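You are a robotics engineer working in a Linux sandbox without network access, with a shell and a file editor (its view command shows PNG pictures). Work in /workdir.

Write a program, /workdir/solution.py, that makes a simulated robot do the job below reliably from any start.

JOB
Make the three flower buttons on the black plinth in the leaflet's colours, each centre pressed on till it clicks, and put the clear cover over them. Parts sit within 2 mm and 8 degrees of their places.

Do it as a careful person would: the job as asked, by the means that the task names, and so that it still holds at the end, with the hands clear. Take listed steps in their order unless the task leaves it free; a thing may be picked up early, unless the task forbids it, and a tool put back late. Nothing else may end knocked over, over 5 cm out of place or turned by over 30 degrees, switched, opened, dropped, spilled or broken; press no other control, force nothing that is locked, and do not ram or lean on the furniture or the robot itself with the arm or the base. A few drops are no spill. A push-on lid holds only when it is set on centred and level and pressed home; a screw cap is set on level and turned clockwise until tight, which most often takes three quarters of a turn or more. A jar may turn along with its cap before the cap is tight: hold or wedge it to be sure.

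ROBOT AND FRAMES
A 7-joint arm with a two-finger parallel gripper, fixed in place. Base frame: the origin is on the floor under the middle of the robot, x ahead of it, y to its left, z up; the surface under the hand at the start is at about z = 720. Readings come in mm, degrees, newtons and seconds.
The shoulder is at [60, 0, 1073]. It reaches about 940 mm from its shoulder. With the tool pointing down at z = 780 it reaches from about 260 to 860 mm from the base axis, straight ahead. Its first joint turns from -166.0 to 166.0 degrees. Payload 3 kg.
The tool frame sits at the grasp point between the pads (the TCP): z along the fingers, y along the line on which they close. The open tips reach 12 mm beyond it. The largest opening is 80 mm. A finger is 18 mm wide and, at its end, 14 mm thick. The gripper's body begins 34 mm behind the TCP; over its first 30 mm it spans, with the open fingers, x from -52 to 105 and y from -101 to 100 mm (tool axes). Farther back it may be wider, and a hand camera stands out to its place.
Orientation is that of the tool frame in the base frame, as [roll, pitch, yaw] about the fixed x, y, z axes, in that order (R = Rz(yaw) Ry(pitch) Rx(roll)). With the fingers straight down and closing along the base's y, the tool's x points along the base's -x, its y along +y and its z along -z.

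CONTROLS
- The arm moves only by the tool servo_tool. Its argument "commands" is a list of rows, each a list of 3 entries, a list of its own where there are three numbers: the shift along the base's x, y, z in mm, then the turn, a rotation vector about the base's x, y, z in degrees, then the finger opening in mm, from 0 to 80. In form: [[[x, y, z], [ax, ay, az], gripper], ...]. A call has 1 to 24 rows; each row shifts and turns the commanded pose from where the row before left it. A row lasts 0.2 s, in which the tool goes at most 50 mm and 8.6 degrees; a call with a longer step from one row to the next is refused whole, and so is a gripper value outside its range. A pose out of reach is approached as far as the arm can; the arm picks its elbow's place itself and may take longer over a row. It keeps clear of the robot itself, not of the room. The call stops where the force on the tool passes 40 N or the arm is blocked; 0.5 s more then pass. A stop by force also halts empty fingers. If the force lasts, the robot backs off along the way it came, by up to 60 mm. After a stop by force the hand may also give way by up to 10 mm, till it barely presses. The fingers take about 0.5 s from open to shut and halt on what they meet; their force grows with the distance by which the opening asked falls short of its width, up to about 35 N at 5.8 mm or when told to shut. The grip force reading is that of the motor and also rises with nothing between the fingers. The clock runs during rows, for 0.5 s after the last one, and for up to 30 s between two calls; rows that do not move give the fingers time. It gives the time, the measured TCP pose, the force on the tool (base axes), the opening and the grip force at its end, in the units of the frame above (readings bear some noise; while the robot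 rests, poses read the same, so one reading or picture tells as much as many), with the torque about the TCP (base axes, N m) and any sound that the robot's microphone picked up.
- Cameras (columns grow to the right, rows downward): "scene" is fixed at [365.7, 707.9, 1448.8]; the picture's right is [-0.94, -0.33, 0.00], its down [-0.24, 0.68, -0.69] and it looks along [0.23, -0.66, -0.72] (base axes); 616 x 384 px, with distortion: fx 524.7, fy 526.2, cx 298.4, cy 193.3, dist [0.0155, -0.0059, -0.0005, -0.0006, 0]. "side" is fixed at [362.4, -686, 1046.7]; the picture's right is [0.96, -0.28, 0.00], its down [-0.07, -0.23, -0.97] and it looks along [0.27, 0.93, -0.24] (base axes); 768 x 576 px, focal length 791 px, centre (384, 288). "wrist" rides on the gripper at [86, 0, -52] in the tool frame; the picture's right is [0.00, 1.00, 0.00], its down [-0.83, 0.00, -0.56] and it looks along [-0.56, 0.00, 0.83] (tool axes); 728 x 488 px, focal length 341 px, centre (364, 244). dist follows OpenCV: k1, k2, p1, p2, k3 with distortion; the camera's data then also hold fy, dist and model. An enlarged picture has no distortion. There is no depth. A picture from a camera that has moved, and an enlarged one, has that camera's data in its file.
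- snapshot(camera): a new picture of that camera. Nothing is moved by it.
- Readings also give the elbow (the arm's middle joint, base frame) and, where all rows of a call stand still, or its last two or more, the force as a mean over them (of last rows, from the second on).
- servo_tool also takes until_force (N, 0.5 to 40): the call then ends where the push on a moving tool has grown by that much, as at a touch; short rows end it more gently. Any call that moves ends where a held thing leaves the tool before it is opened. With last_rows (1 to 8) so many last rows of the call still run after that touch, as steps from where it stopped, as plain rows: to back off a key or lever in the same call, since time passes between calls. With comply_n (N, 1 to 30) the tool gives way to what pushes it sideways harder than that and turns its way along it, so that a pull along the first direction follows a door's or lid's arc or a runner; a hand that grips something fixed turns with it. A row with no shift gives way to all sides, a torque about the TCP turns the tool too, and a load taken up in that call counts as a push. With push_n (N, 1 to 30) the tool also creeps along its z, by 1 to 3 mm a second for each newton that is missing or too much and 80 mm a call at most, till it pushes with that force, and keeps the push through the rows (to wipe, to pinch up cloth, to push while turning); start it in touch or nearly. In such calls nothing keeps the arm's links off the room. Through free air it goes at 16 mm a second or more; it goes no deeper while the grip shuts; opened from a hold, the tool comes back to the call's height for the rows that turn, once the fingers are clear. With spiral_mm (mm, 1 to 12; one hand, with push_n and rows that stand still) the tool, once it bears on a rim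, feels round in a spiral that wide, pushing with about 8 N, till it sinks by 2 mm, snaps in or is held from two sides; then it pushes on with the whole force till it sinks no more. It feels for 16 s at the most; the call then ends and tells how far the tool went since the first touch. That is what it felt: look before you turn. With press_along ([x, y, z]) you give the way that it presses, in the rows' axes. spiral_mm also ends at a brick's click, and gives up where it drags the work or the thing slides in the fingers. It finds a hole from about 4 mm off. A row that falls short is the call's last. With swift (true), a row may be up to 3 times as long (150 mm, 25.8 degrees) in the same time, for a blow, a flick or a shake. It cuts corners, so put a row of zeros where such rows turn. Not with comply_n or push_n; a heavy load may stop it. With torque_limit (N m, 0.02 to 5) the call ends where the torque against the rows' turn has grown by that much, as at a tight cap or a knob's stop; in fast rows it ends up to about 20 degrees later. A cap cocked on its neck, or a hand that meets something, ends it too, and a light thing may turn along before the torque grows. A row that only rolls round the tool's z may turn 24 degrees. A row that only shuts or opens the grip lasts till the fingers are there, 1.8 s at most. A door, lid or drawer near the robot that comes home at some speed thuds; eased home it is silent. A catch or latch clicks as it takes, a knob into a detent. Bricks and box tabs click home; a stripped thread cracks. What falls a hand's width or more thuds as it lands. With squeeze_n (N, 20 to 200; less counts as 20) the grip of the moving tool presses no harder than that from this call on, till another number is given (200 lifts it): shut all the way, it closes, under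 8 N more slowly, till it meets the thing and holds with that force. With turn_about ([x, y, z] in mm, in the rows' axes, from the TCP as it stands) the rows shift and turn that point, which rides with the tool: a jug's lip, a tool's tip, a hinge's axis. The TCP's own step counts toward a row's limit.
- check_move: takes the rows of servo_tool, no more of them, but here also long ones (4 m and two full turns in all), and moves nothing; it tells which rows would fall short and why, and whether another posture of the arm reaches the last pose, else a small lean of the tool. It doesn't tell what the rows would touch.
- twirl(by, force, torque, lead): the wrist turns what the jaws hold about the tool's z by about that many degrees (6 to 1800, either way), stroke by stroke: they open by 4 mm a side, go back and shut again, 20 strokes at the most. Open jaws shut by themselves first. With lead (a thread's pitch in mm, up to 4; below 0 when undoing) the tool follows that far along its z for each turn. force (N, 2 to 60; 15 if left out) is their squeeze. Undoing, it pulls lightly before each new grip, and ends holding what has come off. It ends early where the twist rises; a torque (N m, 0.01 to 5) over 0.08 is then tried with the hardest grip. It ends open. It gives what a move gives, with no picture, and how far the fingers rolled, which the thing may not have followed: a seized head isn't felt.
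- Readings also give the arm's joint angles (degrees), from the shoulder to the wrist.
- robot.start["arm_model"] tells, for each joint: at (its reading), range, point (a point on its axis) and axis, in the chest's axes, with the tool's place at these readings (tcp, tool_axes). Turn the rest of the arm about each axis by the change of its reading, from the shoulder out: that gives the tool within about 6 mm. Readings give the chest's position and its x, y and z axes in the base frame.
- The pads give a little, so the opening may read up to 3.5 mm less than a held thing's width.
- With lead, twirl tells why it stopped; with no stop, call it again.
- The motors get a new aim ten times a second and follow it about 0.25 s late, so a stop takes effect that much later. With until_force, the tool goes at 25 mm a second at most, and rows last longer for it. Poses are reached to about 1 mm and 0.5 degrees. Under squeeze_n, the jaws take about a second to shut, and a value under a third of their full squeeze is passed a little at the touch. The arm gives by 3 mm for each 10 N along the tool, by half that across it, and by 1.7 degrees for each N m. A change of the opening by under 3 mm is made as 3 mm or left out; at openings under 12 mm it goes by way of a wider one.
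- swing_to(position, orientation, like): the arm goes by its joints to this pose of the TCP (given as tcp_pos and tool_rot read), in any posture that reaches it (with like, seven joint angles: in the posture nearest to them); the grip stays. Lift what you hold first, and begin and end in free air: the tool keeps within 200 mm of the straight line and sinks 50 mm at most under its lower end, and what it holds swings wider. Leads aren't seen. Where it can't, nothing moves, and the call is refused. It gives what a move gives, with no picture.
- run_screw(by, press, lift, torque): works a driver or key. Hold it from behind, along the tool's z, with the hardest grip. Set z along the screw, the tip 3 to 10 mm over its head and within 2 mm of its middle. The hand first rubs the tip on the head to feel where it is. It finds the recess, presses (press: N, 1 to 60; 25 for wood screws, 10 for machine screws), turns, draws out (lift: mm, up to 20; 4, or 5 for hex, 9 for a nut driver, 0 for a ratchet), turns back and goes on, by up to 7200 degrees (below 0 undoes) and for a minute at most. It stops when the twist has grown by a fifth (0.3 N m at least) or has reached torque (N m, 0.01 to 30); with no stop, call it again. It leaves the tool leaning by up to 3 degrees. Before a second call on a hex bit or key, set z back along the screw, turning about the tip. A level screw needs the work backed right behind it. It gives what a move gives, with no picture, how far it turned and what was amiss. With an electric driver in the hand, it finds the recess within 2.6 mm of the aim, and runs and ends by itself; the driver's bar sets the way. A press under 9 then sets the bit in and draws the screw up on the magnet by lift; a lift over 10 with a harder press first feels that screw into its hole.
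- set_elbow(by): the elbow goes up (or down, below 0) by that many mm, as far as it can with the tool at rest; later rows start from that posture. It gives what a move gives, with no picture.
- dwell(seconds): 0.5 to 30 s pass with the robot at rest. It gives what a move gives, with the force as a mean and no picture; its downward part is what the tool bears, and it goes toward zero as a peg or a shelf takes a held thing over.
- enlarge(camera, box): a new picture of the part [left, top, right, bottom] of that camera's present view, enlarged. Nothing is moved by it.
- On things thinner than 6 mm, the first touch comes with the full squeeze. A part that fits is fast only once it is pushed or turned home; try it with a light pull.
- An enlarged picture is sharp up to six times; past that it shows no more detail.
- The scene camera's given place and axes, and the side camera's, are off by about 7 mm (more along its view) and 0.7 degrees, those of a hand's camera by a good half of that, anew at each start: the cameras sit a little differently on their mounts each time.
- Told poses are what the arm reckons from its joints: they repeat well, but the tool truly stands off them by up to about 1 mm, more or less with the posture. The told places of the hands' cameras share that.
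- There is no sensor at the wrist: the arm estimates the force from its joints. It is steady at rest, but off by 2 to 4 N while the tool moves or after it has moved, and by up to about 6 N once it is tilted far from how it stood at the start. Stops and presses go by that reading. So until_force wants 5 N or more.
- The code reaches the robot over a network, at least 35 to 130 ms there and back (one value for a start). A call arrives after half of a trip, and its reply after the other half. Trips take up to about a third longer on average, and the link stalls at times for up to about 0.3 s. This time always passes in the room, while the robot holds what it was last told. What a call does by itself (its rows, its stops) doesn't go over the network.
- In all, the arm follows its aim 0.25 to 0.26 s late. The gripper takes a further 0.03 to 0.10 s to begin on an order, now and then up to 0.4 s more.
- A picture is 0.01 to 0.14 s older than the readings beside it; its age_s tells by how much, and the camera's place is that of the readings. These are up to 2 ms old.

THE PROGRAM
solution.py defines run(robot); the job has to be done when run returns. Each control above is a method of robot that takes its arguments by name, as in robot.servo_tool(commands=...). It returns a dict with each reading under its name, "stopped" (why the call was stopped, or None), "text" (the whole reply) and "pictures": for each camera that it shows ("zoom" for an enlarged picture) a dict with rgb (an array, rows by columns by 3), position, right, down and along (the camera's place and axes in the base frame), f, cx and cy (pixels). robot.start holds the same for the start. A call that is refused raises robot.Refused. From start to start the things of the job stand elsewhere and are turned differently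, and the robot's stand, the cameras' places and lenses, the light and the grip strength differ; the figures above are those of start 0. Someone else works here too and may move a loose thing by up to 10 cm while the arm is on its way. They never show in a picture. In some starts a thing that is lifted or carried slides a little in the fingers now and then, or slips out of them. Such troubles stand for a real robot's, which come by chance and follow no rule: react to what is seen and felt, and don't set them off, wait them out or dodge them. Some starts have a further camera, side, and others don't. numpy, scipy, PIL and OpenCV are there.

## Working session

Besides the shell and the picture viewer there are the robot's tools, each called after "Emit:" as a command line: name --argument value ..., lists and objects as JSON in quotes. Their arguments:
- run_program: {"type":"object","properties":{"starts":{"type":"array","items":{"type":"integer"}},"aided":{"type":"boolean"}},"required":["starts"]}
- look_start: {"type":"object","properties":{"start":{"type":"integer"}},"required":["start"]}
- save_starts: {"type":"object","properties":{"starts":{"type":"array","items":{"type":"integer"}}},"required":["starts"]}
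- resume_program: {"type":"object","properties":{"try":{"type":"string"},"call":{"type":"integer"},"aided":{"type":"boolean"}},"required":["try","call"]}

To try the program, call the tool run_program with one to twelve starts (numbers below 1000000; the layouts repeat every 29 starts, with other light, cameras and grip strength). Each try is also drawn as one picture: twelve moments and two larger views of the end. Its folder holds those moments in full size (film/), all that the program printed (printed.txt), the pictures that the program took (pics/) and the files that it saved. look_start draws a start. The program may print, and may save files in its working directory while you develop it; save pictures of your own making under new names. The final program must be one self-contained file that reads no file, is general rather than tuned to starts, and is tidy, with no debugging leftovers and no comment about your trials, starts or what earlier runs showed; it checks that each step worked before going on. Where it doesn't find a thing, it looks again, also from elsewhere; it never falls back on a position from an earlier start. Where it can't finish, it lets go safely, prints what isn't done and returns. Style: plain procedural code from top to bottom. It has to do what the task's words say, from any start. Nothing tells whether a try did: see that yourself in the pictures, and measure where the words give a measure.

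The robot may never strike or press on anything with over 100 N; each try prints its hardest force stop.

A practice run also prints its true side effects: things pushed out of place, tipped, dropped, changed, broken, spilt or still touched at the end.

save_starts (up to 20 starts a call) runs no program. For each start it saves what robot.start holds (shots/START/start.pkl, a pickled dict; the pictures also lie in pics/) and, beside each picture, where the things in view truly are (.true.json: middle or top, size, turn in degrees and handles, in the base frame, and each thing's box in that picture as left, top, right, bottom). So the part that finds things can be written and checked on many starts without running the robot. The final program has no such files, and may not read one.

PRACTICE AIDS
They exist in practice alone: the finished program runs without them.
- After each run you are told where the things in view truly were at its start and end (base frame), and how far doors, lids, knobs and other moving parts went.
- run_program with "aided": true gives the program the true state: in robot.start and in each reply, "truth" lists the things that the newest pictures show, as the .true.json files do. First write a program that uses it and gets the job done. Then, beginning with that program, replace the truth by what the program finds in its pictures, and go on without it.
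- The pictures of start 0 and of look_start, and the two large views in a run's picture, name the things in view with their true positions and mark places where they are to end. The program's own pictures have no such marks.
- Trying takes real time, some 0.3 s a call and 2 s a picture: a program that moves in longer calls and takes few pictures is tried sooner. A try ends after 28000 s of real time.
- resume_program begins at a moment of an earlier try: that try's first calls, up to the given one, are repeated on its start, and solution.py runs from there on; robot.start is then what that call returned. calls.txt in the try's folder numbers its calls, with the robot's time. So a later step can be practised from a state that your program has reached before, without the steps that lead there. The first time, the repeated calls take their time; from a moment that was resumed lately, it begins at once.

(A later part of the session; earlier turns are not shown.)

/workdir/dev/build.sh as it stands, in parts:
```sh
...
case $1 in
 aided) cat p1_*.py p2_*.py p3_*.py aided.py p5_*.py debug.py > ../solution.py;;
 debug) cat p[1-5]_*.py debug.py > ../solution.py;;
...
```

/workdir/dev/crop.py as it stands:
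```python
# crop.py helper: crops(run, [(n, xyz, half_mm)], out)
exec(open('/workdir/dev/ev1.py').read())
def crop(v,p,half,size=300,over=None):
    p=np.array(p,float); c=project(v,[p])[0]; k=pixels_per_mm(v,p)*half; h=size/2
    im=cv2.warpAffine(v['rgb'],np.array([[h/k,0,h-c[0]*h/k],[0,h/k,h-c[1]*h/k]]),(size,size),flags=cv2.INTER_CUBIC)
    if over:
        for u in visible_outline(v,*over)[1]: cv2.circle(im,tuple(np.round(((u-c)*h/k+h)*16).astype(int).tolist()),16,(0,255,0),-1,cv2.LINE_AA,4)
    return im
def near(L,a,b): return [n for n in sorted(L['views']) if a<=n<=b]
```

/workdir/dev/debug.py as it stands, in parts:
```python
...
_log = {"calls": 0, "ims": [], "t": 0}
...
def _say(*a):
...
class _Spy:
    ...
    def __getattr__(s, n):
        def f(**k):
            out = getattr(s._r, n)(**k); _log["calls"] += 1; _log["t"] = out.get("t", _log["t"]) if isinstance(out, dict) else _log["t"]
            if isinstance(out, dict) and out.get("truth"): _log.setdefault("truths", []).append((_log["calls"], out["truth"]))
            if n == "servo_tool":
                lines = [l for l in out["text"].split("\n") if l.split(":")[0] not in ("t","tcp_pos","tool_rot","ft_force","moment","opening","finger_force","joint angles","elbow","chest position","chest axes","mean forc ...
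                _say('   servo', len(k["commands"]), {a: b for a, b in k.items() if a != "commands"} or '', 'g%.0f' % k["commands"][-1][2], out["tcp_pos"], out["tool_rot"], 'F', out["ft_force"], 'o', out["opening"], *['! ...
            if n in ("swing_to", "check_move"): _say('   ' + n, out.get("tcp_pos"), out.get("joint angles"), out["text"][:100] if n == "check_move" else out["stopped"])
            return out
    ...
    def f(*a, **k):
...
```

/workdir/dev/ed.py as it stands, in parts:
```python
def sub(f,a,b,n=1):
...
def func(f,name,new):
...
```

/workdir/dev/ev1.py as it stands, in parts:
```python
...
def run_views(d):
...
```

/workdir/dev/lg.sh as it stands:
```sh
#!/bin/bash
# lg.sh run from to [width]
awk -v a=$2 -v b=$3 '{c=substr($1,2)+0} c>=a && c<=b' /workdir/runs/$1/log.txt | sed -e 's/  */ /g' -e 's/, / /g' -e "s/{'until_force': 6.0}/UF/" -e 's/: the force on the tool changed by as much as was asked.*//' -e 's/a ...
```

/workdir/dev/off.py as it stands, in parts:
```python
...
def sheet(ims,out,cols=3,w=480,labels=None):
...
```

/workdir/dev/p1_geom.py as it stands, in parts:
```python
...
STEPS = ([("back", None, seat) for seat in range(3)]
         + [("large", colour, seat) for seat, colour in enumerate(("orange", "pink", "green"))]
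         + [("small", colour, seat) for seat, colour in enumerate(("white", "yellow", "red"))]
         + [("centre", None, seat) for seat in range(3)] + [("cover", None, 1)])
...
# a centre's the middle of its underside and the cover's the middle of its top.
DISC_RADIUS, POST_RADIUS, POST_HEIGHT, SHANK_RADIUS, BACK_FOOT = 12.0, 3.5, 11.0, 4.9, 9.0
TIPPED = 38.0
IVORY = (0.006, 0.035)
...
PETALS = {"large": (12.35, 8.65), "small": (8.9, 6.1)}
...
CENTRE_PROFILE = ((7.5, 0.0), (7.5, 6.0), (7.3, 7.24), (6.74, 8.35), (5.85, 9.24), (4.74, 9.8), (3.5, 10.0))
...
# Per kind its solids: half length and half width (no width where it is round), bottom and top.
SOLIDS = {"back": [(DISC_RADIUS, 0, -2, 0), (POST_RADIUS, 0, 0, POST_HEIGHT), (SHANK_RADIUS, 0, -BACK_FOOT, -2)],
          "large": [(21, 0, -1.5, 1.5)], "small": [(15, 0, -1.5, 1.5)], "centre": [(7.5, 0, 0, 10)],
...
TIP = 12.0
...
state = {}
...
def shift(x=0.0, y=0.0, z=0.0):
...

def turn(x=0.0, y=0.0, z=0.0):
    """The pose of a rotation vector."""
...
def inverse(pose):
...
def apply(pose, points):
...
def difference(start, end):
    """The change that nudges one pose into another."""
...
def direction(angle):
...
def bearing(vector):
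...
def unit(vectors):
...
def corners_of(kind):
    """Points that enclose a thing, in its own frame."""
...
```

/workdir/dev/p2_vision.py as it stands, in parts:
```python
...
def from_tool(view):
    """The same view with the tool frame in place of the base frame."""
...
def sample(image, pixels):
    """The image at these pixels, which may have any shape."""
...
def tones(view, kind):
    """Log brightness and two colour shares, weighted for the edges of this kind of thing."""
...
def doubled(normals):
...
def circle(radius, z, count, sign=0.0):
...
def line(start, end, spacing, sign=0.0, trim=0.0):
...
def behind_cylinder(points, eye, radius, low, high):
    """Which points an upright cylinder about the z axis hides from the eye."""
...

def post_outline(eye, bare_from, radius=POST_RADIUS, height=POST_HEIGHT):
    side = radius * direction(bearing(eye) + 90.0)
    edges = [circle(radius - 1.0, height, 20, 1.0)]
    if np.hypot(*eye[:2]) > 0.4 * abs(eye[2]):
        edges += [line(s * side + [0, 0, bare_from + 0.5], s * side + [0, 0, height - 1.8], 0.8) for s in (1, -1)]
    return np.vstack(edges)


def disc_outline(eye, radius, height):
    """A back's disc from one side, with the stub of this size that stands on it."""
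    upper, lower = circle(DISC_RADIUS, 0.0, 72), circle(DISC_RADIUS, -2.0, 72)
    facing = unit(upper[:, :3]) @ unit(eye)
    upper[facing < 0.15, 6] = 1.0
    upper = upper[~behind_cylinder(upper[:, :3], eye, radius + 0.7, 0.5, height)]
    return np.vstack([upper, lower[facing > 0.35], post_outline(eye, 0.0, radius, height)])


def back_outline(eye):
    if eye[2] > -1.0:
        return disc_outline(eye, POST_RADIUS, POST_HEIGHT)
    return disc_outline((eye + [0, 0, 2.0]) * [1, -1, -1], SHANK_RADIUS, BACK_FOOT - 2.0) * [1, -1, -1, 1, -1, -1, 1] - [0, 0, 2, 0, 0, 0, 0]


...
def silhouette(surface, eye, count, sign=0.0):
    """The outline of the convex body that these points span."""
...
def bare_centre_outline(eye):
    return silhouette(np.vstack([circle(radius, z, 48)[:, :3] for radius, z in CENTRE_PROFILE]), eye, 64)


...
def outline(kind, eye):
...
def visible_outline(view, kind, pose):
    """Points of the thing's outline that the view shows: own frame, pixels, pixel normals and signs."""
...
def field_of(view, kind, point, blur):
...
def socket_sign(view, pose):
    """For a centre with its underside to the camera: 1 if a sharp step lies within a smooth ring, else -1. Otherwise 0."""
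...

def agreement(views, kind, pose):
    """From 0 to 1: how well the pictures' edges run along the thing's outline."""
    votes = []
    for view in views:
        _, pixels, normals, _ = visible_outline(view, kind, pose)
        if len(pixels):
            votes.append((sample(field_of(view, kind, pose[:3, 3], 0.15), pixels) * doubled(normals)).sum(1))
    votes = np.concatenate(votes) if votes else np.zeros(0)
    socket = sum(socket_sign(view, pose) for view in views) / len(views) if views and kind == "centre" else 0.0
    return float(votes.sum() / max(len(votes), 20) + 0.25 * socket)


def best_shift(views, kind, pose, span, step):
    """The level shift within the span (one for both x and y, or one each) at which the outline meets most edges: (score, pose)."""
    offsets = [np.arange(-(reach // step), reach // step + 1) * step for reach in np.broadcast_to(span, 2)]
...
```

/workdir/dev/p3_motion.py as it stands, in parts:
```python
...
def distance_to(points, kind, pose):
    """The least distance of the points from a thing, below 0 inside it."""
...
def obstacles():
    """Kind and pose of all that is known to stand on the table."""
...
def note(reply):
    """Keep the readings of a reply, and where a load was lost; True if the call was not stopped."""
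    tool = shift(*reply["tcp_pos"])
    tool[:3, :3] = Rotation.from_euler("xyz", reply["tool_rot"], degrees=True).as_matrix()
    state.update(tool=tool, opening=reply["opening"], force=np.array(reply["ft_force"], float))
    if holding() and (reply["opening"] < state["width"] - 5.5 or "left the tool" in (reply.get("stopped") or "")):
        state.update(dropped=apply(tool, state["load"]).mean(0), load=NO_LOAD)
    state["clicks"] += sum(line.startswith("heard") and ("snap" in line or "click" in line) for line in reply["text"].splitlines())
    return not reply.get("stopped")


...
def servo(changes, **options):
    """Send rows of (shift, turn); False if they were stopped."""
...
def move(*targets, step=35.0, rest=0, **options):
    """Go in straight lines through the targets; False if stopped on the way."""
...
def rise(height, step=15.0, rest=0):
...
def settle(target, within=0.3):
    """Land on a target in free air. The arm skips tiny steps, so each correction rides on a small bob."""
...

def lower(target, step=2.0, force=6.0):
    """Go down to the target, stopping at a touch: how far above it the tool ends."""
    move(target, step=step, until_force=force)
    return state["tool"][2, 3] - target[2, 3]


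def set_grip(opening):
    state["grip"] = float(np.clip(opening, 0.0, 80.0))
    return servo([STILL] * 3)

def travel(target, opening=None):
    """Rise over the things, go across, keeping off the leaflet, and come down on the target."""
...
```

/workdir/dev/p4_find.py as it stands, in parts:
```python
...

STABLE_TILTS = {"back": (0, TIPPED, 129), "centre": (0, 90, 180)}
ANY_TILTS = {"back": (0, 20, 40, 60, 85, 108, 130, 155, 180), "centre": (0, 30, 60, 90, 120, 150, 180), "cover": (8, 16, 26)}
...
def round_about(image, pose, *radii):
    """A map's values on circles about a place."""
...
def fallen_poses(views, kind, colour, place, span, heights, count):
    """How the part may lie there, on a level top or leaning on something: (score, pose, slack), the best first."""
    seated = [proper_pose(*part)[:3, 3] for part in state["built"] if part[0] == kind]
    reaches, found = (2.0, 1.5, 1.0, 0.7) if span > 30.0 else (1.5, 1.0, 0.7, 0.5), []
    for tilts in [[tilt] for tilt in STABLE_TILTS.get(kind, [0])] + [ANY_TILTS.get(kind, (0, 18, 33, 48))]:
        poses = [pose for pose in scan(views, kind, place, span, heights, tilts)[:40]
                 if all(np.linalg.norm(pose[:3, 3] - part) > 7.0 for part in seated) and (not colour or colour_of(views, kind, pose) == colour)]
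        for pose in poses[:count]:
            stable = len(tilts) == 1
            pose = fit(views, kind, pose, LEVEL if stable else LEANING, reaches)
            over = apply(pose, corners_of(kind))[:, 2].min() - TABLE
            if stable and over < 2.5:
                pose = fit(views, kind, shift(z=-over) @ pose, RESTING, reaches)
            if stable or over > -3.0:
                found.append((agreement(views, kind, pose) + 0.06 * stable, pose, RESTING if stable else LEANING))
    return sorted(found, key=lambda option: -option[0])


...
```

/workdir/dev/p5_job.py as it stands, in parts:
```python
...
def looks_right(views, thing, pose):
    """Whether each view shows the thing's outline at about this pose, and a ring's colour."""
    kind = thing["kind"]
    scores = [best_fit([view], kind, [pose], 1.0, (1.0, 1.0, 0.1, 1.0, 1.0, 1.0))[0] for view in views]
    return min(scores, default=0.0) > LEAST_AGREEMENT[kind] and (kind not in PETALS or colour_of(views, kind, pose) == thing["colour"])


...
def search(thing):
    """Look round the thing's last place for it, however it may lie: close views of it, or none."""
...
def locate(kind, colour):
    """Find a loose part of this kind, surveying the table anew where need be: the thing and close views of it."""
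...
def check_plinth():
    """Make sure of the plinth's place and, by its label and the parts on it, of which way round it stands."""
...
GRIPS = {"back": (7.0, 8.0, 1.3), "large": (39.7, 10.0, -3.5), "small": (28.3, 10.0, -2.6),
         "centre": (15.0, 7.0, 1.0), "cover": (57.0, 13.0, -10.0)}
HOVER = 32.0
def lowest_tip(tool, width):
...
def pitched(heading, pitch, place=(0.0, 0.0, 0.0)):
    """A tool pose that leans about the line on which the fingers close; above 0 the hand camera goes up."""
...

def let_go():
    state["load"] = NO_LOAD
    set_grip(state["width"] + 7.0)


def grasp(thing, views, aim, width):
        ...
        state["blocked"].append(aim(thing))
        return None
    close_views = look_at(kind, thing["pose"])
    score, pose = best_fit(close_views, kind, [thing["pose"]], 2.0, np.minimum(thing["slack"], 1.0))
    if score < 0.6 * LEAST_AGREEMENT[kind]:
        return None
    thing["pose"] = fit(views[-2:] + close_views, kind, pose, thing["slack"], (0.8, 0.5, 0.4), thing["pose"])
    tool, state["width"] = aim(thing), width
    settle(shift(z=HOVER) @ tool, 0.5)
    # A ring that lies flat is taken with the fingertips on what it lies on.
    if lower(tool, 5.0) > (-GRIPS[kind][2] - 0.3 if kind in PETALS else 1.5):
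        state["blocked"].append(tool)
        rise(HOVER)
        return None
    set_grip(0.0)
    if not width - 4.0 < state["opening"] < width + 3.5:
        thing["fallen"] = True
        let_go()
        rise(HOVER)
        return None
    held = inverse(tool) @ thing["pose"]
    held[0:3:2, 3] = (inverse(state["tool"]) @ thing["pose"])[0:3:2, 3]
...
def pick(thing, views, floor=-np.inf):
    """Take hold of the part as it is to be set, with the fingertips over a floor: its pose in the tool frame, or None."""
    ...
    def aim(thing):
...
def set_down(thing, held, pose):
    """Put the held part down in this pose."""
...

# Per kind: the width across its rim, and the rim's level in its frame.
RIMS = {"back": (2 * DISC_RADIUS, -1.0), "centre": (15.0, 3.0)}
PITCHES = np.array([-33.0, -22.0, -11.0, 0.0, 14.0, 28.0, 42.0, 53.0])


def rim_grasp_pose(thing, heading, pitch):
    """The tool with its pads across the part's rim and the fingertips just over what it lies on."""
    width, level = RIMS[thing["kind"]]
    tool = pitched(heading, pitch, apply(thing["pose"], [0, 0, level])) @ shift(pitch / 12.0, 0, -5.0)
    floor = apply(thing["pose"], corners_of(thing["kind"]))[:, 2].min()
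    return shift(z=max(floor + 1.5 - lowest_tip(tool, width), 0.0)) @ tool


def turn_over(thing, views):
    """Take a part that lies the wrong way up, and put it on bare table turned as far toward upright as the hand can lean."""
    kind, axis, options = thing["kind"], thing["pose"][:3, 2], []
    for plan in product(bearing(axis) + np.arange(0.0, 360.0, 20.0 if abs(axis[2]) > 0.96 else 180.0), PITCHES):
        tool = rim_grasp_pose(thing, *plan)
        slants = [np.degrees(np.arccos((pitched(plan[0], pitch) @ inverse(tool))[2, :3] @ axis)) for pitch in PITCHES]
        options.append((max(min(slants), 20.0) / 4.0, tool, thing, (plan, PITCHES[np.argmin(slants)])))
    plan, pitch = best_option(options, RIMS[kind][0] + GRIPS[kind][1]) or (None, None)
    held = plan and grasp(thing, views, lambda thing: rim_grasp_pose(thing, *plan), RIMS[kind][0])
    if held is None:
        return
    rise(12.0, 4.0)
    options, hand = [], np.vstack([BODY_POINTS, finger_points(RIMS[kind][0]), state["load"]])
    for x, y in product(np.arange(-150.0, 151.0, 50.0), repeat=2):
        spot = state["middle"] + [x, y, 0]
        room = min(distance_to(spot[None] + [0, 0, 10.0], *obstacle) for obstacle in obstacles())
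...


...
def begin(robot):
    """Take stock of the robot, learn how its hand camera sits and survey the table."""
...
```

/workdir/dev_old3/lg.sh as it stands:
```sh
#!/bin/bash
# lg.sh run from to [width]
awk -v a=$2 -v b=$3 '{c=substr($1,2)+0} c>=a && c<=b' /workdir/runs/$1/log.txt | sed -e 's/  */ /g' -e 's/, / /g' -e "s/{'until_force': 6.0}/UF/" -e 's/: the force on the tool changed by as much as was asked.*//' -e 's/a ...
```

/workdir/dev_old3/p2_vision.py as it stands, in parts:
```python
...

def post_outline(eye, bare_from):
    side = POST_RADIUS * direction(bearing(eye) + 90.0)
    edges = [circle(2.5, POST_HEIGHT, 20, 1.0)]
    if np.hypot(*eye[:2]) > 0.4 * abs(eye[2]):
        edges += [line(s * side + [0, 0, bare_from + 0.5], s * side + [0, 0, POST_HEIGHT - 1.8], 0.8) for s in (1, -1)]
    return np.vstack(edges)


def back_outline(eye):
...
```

```bash
cd /workdir/dev && cat > e.py <<'EOF'
exec(open('ed.py').read())
func('p2_vision.py','back_outline','''
def revolved(profile):
    return np.vstack([circle(radius, z, 48)[:, :3] for radius, z in profile])


def back_outline(eye):
    if eye[2] < -1.0:
        disc = np.vstack([silhouette(revolved(DISC_PROFILE), eye, 72), circle(*DISC_PROFILE[-1], 60)])
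        shank = np.vstack([silhouette(revolved(SHANK_PROFILE), eye, 40), circle(*SHANK_PROFILE[-1], 24)])
        radius, root = SHANK_PROFILE[0]
        return np.vstack([disc[~behind_cylinder(disc[:, :3], eye, radius + 0.5, -BACK_FOOT, root)], shank[shank[:, 2] < root - 0.2]])
    upper, lower = circle(DISC_RADIUS, 0.0, 72), circle(DISC_RADIUS, -2.0, 72)
    facing = unit(upper[:, :3]) @ unit(eye)
    upper[facing < 0.15, 6] = 1.0
    upper = upper[~behind_cylinder(upper[:, :3], eye, POST_RADIUS + 0.7, 0.5, POST_HEIGHT)]
    return np.vstack([upper, lower[facing > 0.35], post_outline(eye, 0.0)])
''')
func('p2_vision.py','disc_outline','')
func('p2_vision.py','post_outline','''
def post_outline(eye, bare_from):
    side = POST_RADIUS * direction(bearing(eye) + 90.0)
    edges = [circle(POST_RADIUS - 1.0, POST_HEIGHT, 20, 1.0)]
    if np.hypot(*eye[:2]) > 0.4 * abs(eye[2]):
        edges += [line(s * side + [0, 0, bare_from + 0.5], s * side + [0, 0, POST_HEIGHT - 1.8], 0.8) for s in (1, -1)]
    return np.vstack(edges)
''')
sub('p2_vision.py','np.vstack([circle(radius, z, 48)[:, :3] for radius, z in CENTRE_PROFILE])','revolved(CENTRE_PROFILE)')
sub('p1_geom.py','''DISC_RADIUS, POST_RADIUS, POST_HEIGHT, SHANK_RADIUS, BACK_FOOT = 12.0, 3.5, 11.0, 4.9, 9.0
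''','''DISC_RADIUS, POST_RADIUS, POST_HEIGHT, BACK_FOOT = 12.0, 3.5, 11.0, 9.0
DISC_PROFILE, SHANK_PROFILE = ((12.0, 0.0), (12.0, -2.0), (11.0, -3.0)), ((4.8, -3.0), (4.8, -7.5), (3.3, -9.0))
''')
sub('p1_geom.py','(SHANK_RADIUS, 0, -BACK_FOOT, -2)','(4.8, 0, -BACK_FOOT, -2)')
func('p2_vision.py','agreement','''
def agreement(views, kind, pose):
    """From 0 to about 1: how well the pictures' edges run along the thing's outline."""
    votes, count = 0.0, 0
    for view in views:
        _, pixels, normals, signs = visible_outline(view, kind, pose)
        if len(pixels):
            vote = (sample(field_of(view, kind, pose[:3, 3], 0.15), pixels) * doubled(normals)).sum(1)
            if kind == "cover":
                right, left = sample(tones(view, kind), pixels + np.array([-3.0, 3.0])[:, None, None] * normals)[..., 0]
                vote *= signs * (left - right) >= 0.0
            votes, count = votes + vote.sum() + 0.25 * len(vote) * (kind == "centre" and socket_sign(view, pose)), count + len(vote)
    return float(votes / max(count, 20))
''')
func('p3_motion.py','lower','''
def lower(target, step=2.0, force=6.0):
    """Go down to the target, the last bit slowly, and stop at a touch: how far above it the tool ends."""
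    way = difference(state["tool"], target)
    length = max(np.linalg.norm(way[:3]), 1.0)
    marks = np.r_[np.linspace(0.0, max(length - 4.0, 0.0), int(length / step) + 1), np.linspace(max(length - 4.0, 0.0), length, 5)]
    servo([way * part / length for part in np.diff(marks) if part > 0.0], until_force=force)
    return state["tool"][2, 3] - target[2, 3]
''')
sub('p3_motion.py','force=np.array(reply["ft_force"], float))','force=np.array(reply["ft_force"], float), joints=reply["joint angles"])')
sub('p4_find.py','ANY_TILTS.get(kind, (0, 18, 33, 48))','ANY_TILTS.get(kind, (0, 18, 33, 50, 70, 90))')
sub('p4_find.py','STABLE_TILTS = {"back": (0, TIPPED, 129)','STABLE_TILTS = {"back": (0, TIPPED, 131)')
sub('p5_job.py','''    kind = thing["kind"]
    if not travel(shift(z=HOVER) @ aim(thing), width + GRIPS[kind][1]):''','''    kind, closing = thing["kind"], aim(thing)[:3, 1]
    above = shift(*HOVER * unit([0, 0, 1.0] - closing[2] * closing))
    if not travel(above @ aim(thing), width + GRIPS[kind][1]):''')
sub('p5_job.py','settle(shift(z=HOVER) @ tool, 0.5)','settle(above @ tool, 0.5)')
sub('p5_job.py','''        state["blocked"].append(tool)
        rise(HOVER)
''','''        state["blocked"].append(tool)
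        move(above @ tool, step=15.0)
''')
sub('p5_job.py','''        let_go()
        rise(HOVER)
        return None''','''        let_go()
        move(above @ tool, step=15.0)
        return None''')
sub('p5_job.py','''# Per kind: the width across its rim, and the rim's level in its frame.
RIMS = {"back": (2 * DISC_RADIUS, -1.0), "centre": (15.0, 3.0)}
PITCHES = np.array([-33.0, -22.0, -11.0, 0.0, 14.0, 28.0, 42.0, 53.0])
''','''# Per kind: the width across its rim, and the rim's level in its frame.
RIMS = {"back": (2 * DISC_RADIUS, -1.0), "centre": (15.0, 3.0), "large": (40.5, 0.0), "small": (28.9, 0.0)}
# At the last pitch the hand camera keeps the part off the table. Only a ring, which has to pass the upright, is let go so.
PITCHES = (0.0, 14.0, -11.0, 28.0, -22.0, 42.0, -33.0, 53.0, -52.0)
''')
func('p5_job.py','rim_grasp_pose','''
def rim_grasp_pose(thing, heading, pitch):
    """The tool with its pads' lower corner across the part's rim and the fingertips just over what it lies on."""
    kind, pose = thing["kind"], thing["pose"]
    width, level = RIMS[kind]
    rim = apply(pose, circle(PETALS[kind][0], level, 5)[:, :3] if kind in PETALS else [[0, 0, level]])
    order = np.argsort(rim @ direction(heading + 90.0))
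    middle, floor = rim[order[[0, -1]]].mean(0), apply(pose, corners_of(kind))[:, 2].min()
    inset = min(middle[2] - floor + 0.5, 6.0)
    tool = pitched(heading, pitch, middle) @ shift((9.0 - inset) * np.clip(pitch / 40.0, -1.0, 1.0), 0, inset - TIP)
    return shift(z=max(min(floor + 1.5, middle[2] - 2.0) - lowest_tip(tool, width), 0.0)) @ tool
''')
sub('p5_job.py','''    for plan in product(bearing(axis) + np.arange(0.0, 360.0, 20.0 if abs(axis[2]) > 0.96 else 180.0), PITCHES):
        tool = rim_grasp_pose(thing, *plan)
        slants = [np.degrees(np.arccos((pitched(plan[0], pitch) @ inverse(tool))[2, :3] @ axis)) for pitch in PITCHES]
        options.append((max(min(slants), 20.0) / 4.0, tool, thing, (plan, PITCHES[np.argmin(slants)])))
''','''    first, step = (bearing(thing["pose"][:3, 0]), 36.0 if kind in PETALS else 18.0) if abs(axis[2]) > 0.96 else (bearing(axis), 180.0)
    for plan in product(first + np.arange(0.0, 360.0, step), PITCHES[:-1]):
        tool = rim_grasp_pose(thing, *plan)
        upward = [(pitched(plan[0], pitch) @ inverse(tool))[2, :3] @ axis for pitch in (PITCHES if kind in PETALS else PITCHES[:-1])]
        slants = np.degrees(np.arccos(np.minimum(upward, 0.75 if kind in PETALS else 0.96)))
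        options.append((slants.min() / (1.5 if kind in PETALS else 4.0), tool, thing, (plan, PITCHES[np.argmin(slants)])))
''')
sub('debug.py',"""'o', out["opening"], *[""","""'o', out["opening"], 'J', [round(j) for j in out["joint angles"]], *[""")
EOF
python3 e.py; grep -n SHANK_RADIUS p[1-5]*.py
cat > x.py <<'EOF'


# ======== development only: flip rings to gather pictures of both faces
def run(robot):
    import pickle
    spy = _Spy(robot); begin(spy); check_plinth()
    try:
        for kind, colour, _ in STEPS[3:9]:
            thing, views = locate(kind, colour)
            held = pick(thing, views)
            if held is None: continue
            rise(12.0, 4.0)
            spots = [state["middle"] + [x, y, 0] for x in range(-150, 151, 25) for y in range(-150, 151, 25)]
            spot = max(spots, key=lambda s: min(min(distance_to(s[None] + [0, 0, 10.0], *o) for o in obstacles()), 70) - 300 * round_about(state["clutter"], shift(*s), 0.0, 25.0, 50.0).mean() - abs(np.hypot(*s[:2]) - 560) / 20)
            pose = thing["pose"].copy(); pose[:3, 3] = spot + [0, 0, 3.0]
            set_down(thing, held, pose)
            views = search(thing)
            if not views: continue
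            thing["pose"] = thing["pose"] @ turn(x=180.0)
            turn_over(thing, views)
            search(thing)
    finally:
        _say('END done', 0, 'cpu %.0f' % _time.process_time())
        pickle.dump({"views": _log.get("views"), "fits": _log.get("fits"), **{k: state.get(k) for k in ("mount", "leaflet", "camera", "middle", "plinth", "table tint")}}, open("log.pkl", "wb"))
EOF
./build.sh debug x.py; cp x.py x_flip.py; cat > k11.py <<'EOF'
exec(open('crop.py').read())
R={}
for d in sorted(glob.glob('/workdir/runs/02[89]*'))+['/workdir/runs/030_start44','/workdir/runs/030_start46']:
    L,get=run_views(d)
    for who,kind,sc,pose,ns in L['fits']:
        if kind=='cover' and who in ('looks_right','inspect','sits_right','see_held','grasp'):
            try: v=get(ns[0])
            except KeyError: continue
            if who=='see_held': v=from_tool(v)
            bad=d.endswith('029_start40') and 370<ns[0]<390 or d.endswith('030_start44') and (430<ns[0]<440 or ns[0]>460)
            if d.endswith('029_start40') and 360<ns[0]<370: pose=shift(655.7,-20.7,753.8)@turn(z=13.1)
            R.setdefault('false' if bad else who,[]).append(agreement([v],'cover',pose))
print({k:np.percentile(a,[0,20,50,100]).round(2).tolist() for k,a in R.items()})
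EOF
python3 k11.py
```

```text
1799 ../solution.py
{'inspect': [0.66, 0.78, 0.83, 0.93], 'see_held': [0.5, 0.65, 0.75, 0.87], 'sits_right': [0.54, 0.56, 0.7, 0.88], 'looks_right': [0.41, 0.6, 0.74, 0.9], 'grasp': [0.44, 0.71, 0.85, 0.94], 'false': [0.08, 0.22, 0.25, 0.31]}
```

Emit:
run_program --starts '[48,49]' --aided true

```text
start 48: the program ran to its end; ended at 853 s after 392 calls; force stops 1, the hardest at 40 N; side effects: none; picture: runs/031_start48/film.png
truly, at the start (base frame, mm): sample plinth middle [524.0, 186.0, 733.0], turned 177.0 degrees; button back middle [513.0, 34.0, 730.0], turned 47.0 degrees; large orange petal ring middle [595.0, 470.0, 742.0], turned -111.0 degrees; small white petal ring middle [641.0, 378.0, 742.0], turned -80.0 degrees; button back middle [554.0, 99.0, 730.0], turned -156.0 degrees; large pink petal ring middle [665.0, 444.0, 742.0], turned -94.0 degrees; small yellow petal ring middle [501.0, 431.0, 742.0], turned -63.0 degrees; button back middle [511.0, 270.0, 730.0], turned 58.0 degrees; large green petal ring middle [525.0, 496.0, 742.0], turned -77.0 degrees; small red petal ring middle [571.0, 405.0, 742.0], turned -46.0 degrees; clear cover middle [770.0, 210.0, 737.0], turned -92.0 degrees; button centre middle [807.0, 19.0, 725.0], turned 147.0 degrees; button centre middle [672.0, 149.0, 725.0], turned 79.0 degrees; button centre middle [705.0, -10.0, 725.0], turned 165.0 degrees; parts rail middle [665.0, 55.0, 729.0], turned 0.0 degrees; peg board middle [583.0, 439.0, 733.0], turned -111.0 degrees
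truly, at the end (base frame, mm): sample plinth middle [524.0, 186.0, 733.0], turned 177.0 degrees; button back middle [513.0, 34.0, 730.0], turned 47.0 degrees; large orange petal ring middle [414.0, 346.0, 721.0], turned 138.0 degrees; small white petal ring middle [510.0, 356.0, 721.0], turned -72.0 degrees; button back middle [554.0, 99.0, 730.0], turned -156.0 degrees; large pink petal ring middle [669.0, 292.0, 721.0], turned -9.0 degrees; small yellow petal ring middle [559.0, 256.0, 721.0], turned -62.0 degrees; button back middle [511.0, 270.0, 730.0], turned 58.0 degrees; large green petal ring middle [432.0, 39.0, 721.0], turned -149.0 degrees; small red petal ring middle [725.0, 223.0, 721.0], turned -46.0 degrees; clear cover middle [778.0, 207.0, 737.0], turned -92.0 degrees; button centre middle [807.0, 19.0, 725.0], turned 147.0 degrees; button centre middle [672.0, 149.0, 725.0], turned 79.0 degrees; button centre middle [705.0, -10.0, 725.0], turned 165.0 degrees; parts rail middle [665.0, 55.0, 729.0], turned 0.0 degrees; leaflet middle [916.0, 263.0, 853.0], turned -91.0 degrees

start 49: the program ran to its end; ended at 878 s after 397 calls; force stops 0; side effects: none; picture: runs/031_start49/film.png
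truly, at the start (base frame, mm): sample plinth middle [583.0, 53.0, 733.0], turned -178.0 degrees; button back middle [632.0, -26.0, 730.0], turned 116.0 degrees; large orange petal ring middle [673.0, 320.0, 742.0], turned -110.0 degrees; small white petal ring middle [720.0, 228.0, 742.0], turned -79.0 degrees; button back middle [773.0, -74.0, 730.0], turned -170.0 degrees; large pink petal ring middle [744.0, 293.0, 742.0], turned -93.0 degrees; small yellow petal ring middle [579.0, 281.0, 742.0], turned -62.0 degrees; button back middle [787.0, -178.0, 730.0], turned -41.0 degrees; large green petal ring middle [604.0, 346.0, 742.0], turned -76.0 degrees; small red petal ring middle [650.0, 254.0, 742.0], turned -45.0 degrees; clear cover middle [765.0, 83.0, 737.0], turned -85.0 degrees; button centre middle [598.0, -18.0, 725.0], turned -125.0 degrees; button centre middle [807.0, -62.0, 725.0], turned -13.0 degrees; button centre middle [547.0, -18.0, 725.0], turned -66.0 degrees; green sieve middle [580.0, -257.0, 734.0], turned -81.0 degrees; parts rail middle [665.0, -95.0, 729.0], turned 0.0 degrees
truly, at the end (base frame, mm): sample plinth middle [583.0, 53.0, 733.0], turned -178.0 degrees; button back middle [632.0, -26.0, 730.0], turned 116.0 degrees; large orange petal ring middle [514.0, 181.0, 721.0], turned 108.0 degrees; small white petal ring middle [532.0, 346.0, 732.0], turned -57.0 degrees; button back middle [773.0, -74.0, 730.0], turned -170.0 degrees; large pink petal ring middle [608.0, 172.0, 721.0], turned -112.0 degrees; small yellow petal ring middle [719.0, 120.0, 721.0], turned -1.0 degrees; button back middle [787.0, -178.0, 730.0], turned -41.0 degrees; large green petal ring middle [791.0, 328.0, 721.0], turned -77.0 degrees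; small red petal ring middle [835.0, 228.0, 721.0], turned -61.0 degrees; clear cover middle [765.0, 83.0, 737.0], turned -85.0 degrees; button centre middle [598.0, -18.0, 725.0], turned -125.0 degrees; button centre middle [807.0, -62.0, 725.0], turned -13.0 degrees; button centre middle [547.0, -18.0, 725.0], turned -66.0 degrees; peg board middle [662.0, 289.0, 733.0], turned -110.0 degrees; leaflet middle [943.0, 67.0, 853.0], turned -90.0 degrees
```

```bash
cd /workdir/dev && for s in 48 49; do grep -h "NOTE LEAVE\|SEARCH-\|stopped in\|out of reach" ../runs/031_start$s/log.txt | grep -v "as much as" | sed -e 's/  */ /g' -e 's/NOTE //' | cut -c1-170; echo; done; grep -h " servo " ../runs/031_start48/log.txt | sed -e 's/.*g[0-9]* \[\([^]]*\)\].*J \[\([^]]*\)\].*/\1 \2/' | tr -d , | awk '{b=atan2($2,$1)*57.3; printf "%d ", $4-b} END{print ""}' | cut -c1-900
```

```text
[30 63s] LEAVE large [447.61 324.43 723. ] yaw 33.5 tilt 0.1 TRUE [([447.0, 323.0, 721.0], -111.0, 0)]
[59 134s] LEAVE large [434.78 356.45 763.83] yaw -40.3 tilt 75.1 TRUE [([414.0, 346.0, 721.0], 138.0, 180)]
[86 205s] LEAVE large [597.61 299.43 723. ] yaw 50.4 tilt 0.2 TRUE [([598.0, 298.0, 721.0], -94.0, 0)]
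[117 277s] LEAVE large [684.04 305.78 770.92] yaw 126.2 tilt 86.0 TRUE [([669.0, 292.0, 721.0], -9.0, 180)]
[146 350s] servo 3 g47 [422.0, 75.4, 732.7] [179.9, 0.0, -130.8] F [-0.3, -0.7, 0.4] o 46.5 J [-73, 63, 62, 148, -98, 53, 22] !! stops so far: 1, the hardest at 40 N !! s
[147 352s] LEAVE large [422.61 74.43 723. ] yaw 67.1 tilt 0.0 TRUE [([423.0, 73.0, 721.0], -77.0, 0)]
[185 424s] LEAVE large [411.95 55.45 770.8 ] yaw 64.3 tilt 75.0 TRUE [([432.0, 39.0, 721.0], -149.0, 180)]
[214 498s] LEAVE small [497.61 349.43 723. ] yaw 64.4 tilt 0.0 TRUE [([498.0, 349.0, 721.0], -80.0, 0)]
[267 635s] LEAVE small [572.61 299.43 723. ] yaw 9.5 tilt 0.1 TRUE [([572.0, 299.0, 721.0], -63.0, 0)]
[314 754s] LEAVE small [722.61 224.43 723. ] yaw 26.4 tilt 0.1 TRUE [([725.0, 223.0, 721.0], -46.0, 0)]

[30 66s] LEAVE large [523.56 206.77 723. ] yaw 33.6 tilt 0.1 TRUE [([524.0, 205.0, 721.0], -111.0, 0)]
[61 138s] LEAVE large [537.61 181.76 763.86] yaw -70.4 tilt 75.1 TRUE [([514.0, 181.0, 721.0], 108.0, 180)]
[87 209s] LEAVE large [598.56 181.77 723. ] yaw 50.4 tilt 0.1 TRUE [([598.0, 180.0, 721.0], -93.0, 0)]
[121 286s] LEAVE large [634.46 188.06 771.07] yaw 118.6 tilt 85.7 TRUE [([608.0, 172.0, 721.0], -112.0, 180)]
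[145 353s] servo 11 g0 [790.0, 333.0, 794.7] [-179.9, 0.0, -166.2] F [0.3, -1.2, 1.1] o 38.6 J [13, 90, 60, 23, -62, 79, 19] !! out of reach, approached as far as the arm
[146 355s] servo 24 {'until_force': 6.0} g0 [791.5, 330.6, 788.0] [180.0, 0.2, -166.3] F [0.7, -0.8, 1.0] o 38.6 J [12, 87, 52, 27, -54, 76, 19] !! out of reach, approach
[147 356s] servo 16 {'until_force': 6.0} g0 [791.7, 328.5, 782.4] [-179.9, 0.2, -166.3] F [0.8, -1.3, 0.2] o 38.6 J [13, 88, 49, 25, -52, 76, 18] !! out of reach, approac
[149 359s] LEAVE large [823.56 331.77 723. ] yaw 67.7 tilt 0.1 TRUE [([791.0, 328.0, 721.0], -77.0, 0)]
[196 489s] LEAVE small [673.56 156.77 723. ] yaw 64.6 tilt 0.0 TRUE [([674.0, 155.0, 721.0], -80.0, 0)]
[228 560s] LEAVE small [535.05 338.41 769.77] yaw -65.7 tilt 85.9 TRUE [([532.0, 346.0, 732.0], -57.0, 90)]
[256 635s] LEAVE small [673.56 156.77 723. ] yaw 9.6 tilt 0.1 TRUE [([673.0, 154.0, 721.0], -62.0, 0)]
[287 705s] LEAVE small [685.24 188.51 764.27] yaw -54.7 tilt 86.1 TRUE [([719.0, 120.0, 721.0], -1.0, 180)]
[313 772s] servo 13 {'until_force': 6.0} g0 [821.7, 231.6, 742.9] [179.9, 0.2, -171.8] F [1.1, -3.1, -1.1] o 27.3 J [5, 93, 59, 23, -62, 75, 17] !! out of reach, approach
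[315 774s] LEAVE small [823.56 231.77 723. ] yaw 26.4 tilt 0.1 TRUE [([821.0, 229.0, 721.0], -45.0, 0)]

-8 -16 -25 -21 -15 -11 -6 -33 -9 -13 -14 -13 -13 -14 -14 -18 -16 -16 -19 -22 -18 -19 -23 2 6 -14 -35 1 2 2 2 2 2 1 -73 -75 -75 -78 -81 -77 -78 -72 -74 -74 -74 -77 -24 -34 -33 -31 -31 -32 -33 -53 -53 -53 -54 -56 -62 -65 -60 -56 -55 -56 -61 -28 -28 -28 -27 -27 -28 -31 -59 -58 -58 -59 -59 -47 -52 -45 -46 -46 -47 -53 -38 -46 -46 -45 -46 -46 -44 -44 -45 -46 -85 -83 -83 -86 -90 -110 -107 -98 -93 -93 -91 -96 -69 -70 -70 -52 -52 -54 -68 -74 -72 -72 -75 -77 -141 -141 -125 -107 -70 -55 -73 -87 -27 -34 -34 -34 -32 -32 -33 -34 -45 -43 -43 -46 -49 -55 -69 -66 -45 -40 -51 -61 -60 -57 -57 -57 -59 -62 -76 -71 -72 -67 -64 -63 -63 -67 -51 -57 -57 -57 -55 -55 -56 -57 -59 -58 -58 -60 -61 -66 -69 -63 -62 -61 -60 -65 -38 -38 -39 -64 -68 -63 -62 -61 -62 -67 -44 -50 -50 -49 -49 -49 -51 -43 -43 -43 -44 -47 -51 -45 -42 -41 -43 -49 -9 -9 -10 -10 -10 -10 -11 -12 -49 -51 -45 -43 -43 -44 -50 
```

```bash
cd /workdir/dev && ./lg.sh 031_start48 227 240 200 | grep -v "check_move\|looks_right" | sed 's/!! stops so far[^!]*//' ; ./lg.sh 031_start48 145 146 200;  ./lg.sh 031_start49 209 228 200 | grep -v "check_move\|looks_right"; ./lg.sh 031_start48 140 146 200 | tail -3 | cut -c1-130
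```

```text
[227 539s] s17 g80 [478.4 350.4 802.9] [-180.0 0.1 -4.6] F [-0.3 -0.3 -1.1] o 80.1 J [-25 58 65 122 -71 55 -92] 
[228 539s] NOTE SEARCH+ small [497.74 349.75 721.82] yaw 64.1 tilt 0.0 TRUE [([498.0 349.0 721.0] -80.0 0)]
[233 550s] s12 g39 [491.5 347.1 766.3] [-179.6 -53.1 27.8] F [0.4 -0.6 0.7] o 39.2 J [-25 58 55 133 -160 50 -57] 
[234 550s] grasp small 0.97 [496.89 350.31 721.98] yaw 64.1 tilt 180.0 | tool [-31.92 1.22 31.49] yaw -50.5 tilt 52.9 pic 234
[235 553s] s10 UF g39 [491.0 347.1 736.1] [179.8 -52.5 28.2] F [1.3 0.3 5.8] o 39.2 J [-22 62 52 131 -163 51 -56] 
[236 554s] s3 g0 [491.1 347.0 735.9] [-180.0 -52.4 28.1] F [1.0 0.3 6.2] o 0.0 J [-22 62 52 131 -163 51 -56] 
[237 556s] s3 g36 [491.0 346.9 736.3] [-179.9 -52.1 28.0] F [0.7 0.0 0.1] o 36.1 J [-22 62 52 131 -162 51 -57] 
[238 557s] s3 g36 [491.5 346.9 764.3] [179.9 -53.8 28.2] F [1.1 0.4 1.0] o 36.1 J [-24 58 54 133 -161 51 -56] 
[238 557s] NOTE TURN small [496.89 350.33 722.09] yaw 64.2 tilt 179.9
[239 558s] s2 g36 [490.5 347.0 794.7] [179.9 -53.7 28.2] F [1.1 0.5 1.1] o 36.1 J [-27 54 58 136 -158 50 -57] 
[240 564s] s24 g80 [478.8 356.7 892.8] [-178.8 13.2 -146.6] F [-1.1 -0.6 -0.4] o 80.1 J [-40 83 89 129 -97 79 58] 
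[145 349s] s14 UF g0 [422.1 75.2 732.5] [-180.0 0.0 -130.8] F [-0.8 -1.1 3.1] o 38.4 J [-73 63 62 148 -98 53 22]
[146 350s] s3 g47 [422.0 75.4 732.7] [179.9 0.0 -130.8] F [-0.3 -0.7 0.4] o 46.5 J [-73 63 62 148 -98 53 22] !! stops so far: 1 the hardest at 40 N !! stopped in row 1: the force on the tool passed it
[209 530s] s17 g80 [656.8 165.4 801.0] [-180.0 -0.1 -26.8] F [1.5 -1.6 0.2] o 79.9 J [-44 73 70 105 -77 67 -98]
[210 530s] NOTE SEARCH+ small [673.45 156.43 722.57] yaw 64.4 tilt 0.1 TRUE [([674.0 155.0 721.0] -80.0 0)]
[216 542s] s12 g39 [673.8 155.3 767.5] [-180.0 -42.0 -79.8] F [1.2 -2.2 0.5] o 38.3 J [-16 66 52 92 -88 89 -33]
[217 542s] grasp small 0.95 [673.14 156.78 722.15] yaw 64.5 tilt 179.9 | tool [-31.35 -0.13 32.52] yaw -135.9 tilt 42.1 pic 217
[218 545s] s10 UF g39 [674.2 155.5 735.9] [-180.0 -42.0 -79.8] F [1.4 -0.3 0.7] o 38.3 J [-15 69 51 90 -90 88 -32]
[219 546s] s3 g0 [674.2 155.5 735.8] [-180.0 -42.0 -79.8] F [1.6 -0.3 0.6] o 27.8 J [-15 69 51 90 -90 88 -32]
[220 548s] s3 g0 [673.4 155.4 748.1] [-180.0 -42.0 -79.8] F [0.7 -1.0 0.8] o 27.8 J [-15 68 51 91 -89 89 -32]
[224 550s] s5 g0 [673.0 155.4 827.8] [179.9 -42.0 -79.8] F [0.0 -2.1 -0.2] o 27.8 J [-19 60 56 95 -84 92 -35]
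[225 554s] s18 g0 [523.7 332.3 788.5] [-179.8 52.0 -149.6] F [0.7 -2.0 0.6] o 27.8 J [-44 80 65 133 -160 51 93]
[226 558s] s14 UF g0 [523.8 332.0 767.6] [-179.8 52.0 -150.1] F [1.7 -3.3 2.3] o 27.8 J [-42 82 63 131 -162 51 94]
[227 559s] s3 g36 [523.8 332.0 767.6] [-179.8 52.0 -150.1] F [1.7 -3.3 2.3] o 35.9 J [-42 82 63 131 -162 51 94]
[228 560s] s4 g36 [524.1 331.8 800.1] [-179.8 51.9 -150.1] F [0.1 -2.5 -1.8] o 35.9 J [-44 79 66 134 -158 51 93]
[228 560s] NOTE LEAVE small [535.05 338.41 769.77] yaw -65.7 tilt 85.9 TRUE [([532.0 346.0 732.0] -57.0 90)]
[228 560s] NOTE TURN small [535.05 338.41 769.77] yaw -65.7 tilt 85.9
[144 346s] s17 g0 [421.5 75.5 751.6] [179.9 0.0 -130.8] F [-2.0 -1.6 0.0] o 38.4 J [-75 62 66 149 -95 54 21]
[145 349s] s14 UF g0 [422.1 75.2 732.5] [-180.0 0.0 -130.8] F [-0.8 -1.1 3.1] o 38.4 J [-73 63 62 148 -98 53 22]
[146 350s] s3 g47 [422.0 75.4 732.7] [179.9 0.0 -130.8] F [-0.3 -0.7 0.4] o 46.5 J [-73 63 62 148 -98 53 22] !! stops so far: 1 th
```

```bash
cd /workdir/dev && cat > k12.py <<'EOF'
exec(open('crop.py').read())
import re
D=[]
for d in sorted(glob.glob('/workdir/runs/03[01]*'))+['/workdir/runs/029_start37']:
    L,get=run_views(d)
    for l in open(d+'/log.txt'):
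        m=re.match(r'\[(\d+) .*SEARCH\+ (large|small) .*TRUE \[\(.*, (\d+)\)\]',l)
        if m:
            n=int(m.group(1)); F=[f for f in L['fits'] if f[0]=='looks_right' and n-7<f[4][0]<=n][-3:]
            try: D.append((os.path.basename(d),n,m.group(2),int(m.group(3)),[(get(f[4][0]),f[3]) for f in F]))
            except KeyError: pass
pickle.dump(D,open('/tmp/rings.pkl','wb'))
print([(d[0][-2:],d[1],d[3]) for d in D])
ims=[];lab=[]
for d in [d for d in D if d[3]>100][:6]+[d for d in D if d[3]<100 and d[0][:3]=='031'][:4]:
    for v,p in d[4][:2]: ims.append(crop(v,p[:3,3],23 if d[2]=='large' else 17,280)); lab.append('%s %d t%d'%(d[0][-2:],d[1],d[3]))
sheet(ims,'m.png',5,280,lab)
EOF
python3 k12.py
```

```text
[('44', 162, 20), ('44', 252, 180), ('45', 203, 26), ('46', 127, 0), ('46', 175, 0), ('46', 235, 0), ('48', 44, 0), ('48', 73, 180), ('48', 100, 0), ('48', 131, 180), ('48', 161, 0), ('48', 200, 180), ('48', 228, 0), ('48', 253, 0), ('48', 281, 0), ('48', 301, 0), ('48', 327, 0), ('48', 350, 0), ('49', 44, 0), ('49', 75, 180), ('49', 101, 0), ('49', 135, 180), ('49', 162, 0), ('49', 183, 0), ('49', 210, 0), ('49', 242, 90), ('49', 270, 0), ('49', 301, 180), ('49', 329, 0), ('49', 353, 0), ('37', 644, 0), ('37', 667, 0)]
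```

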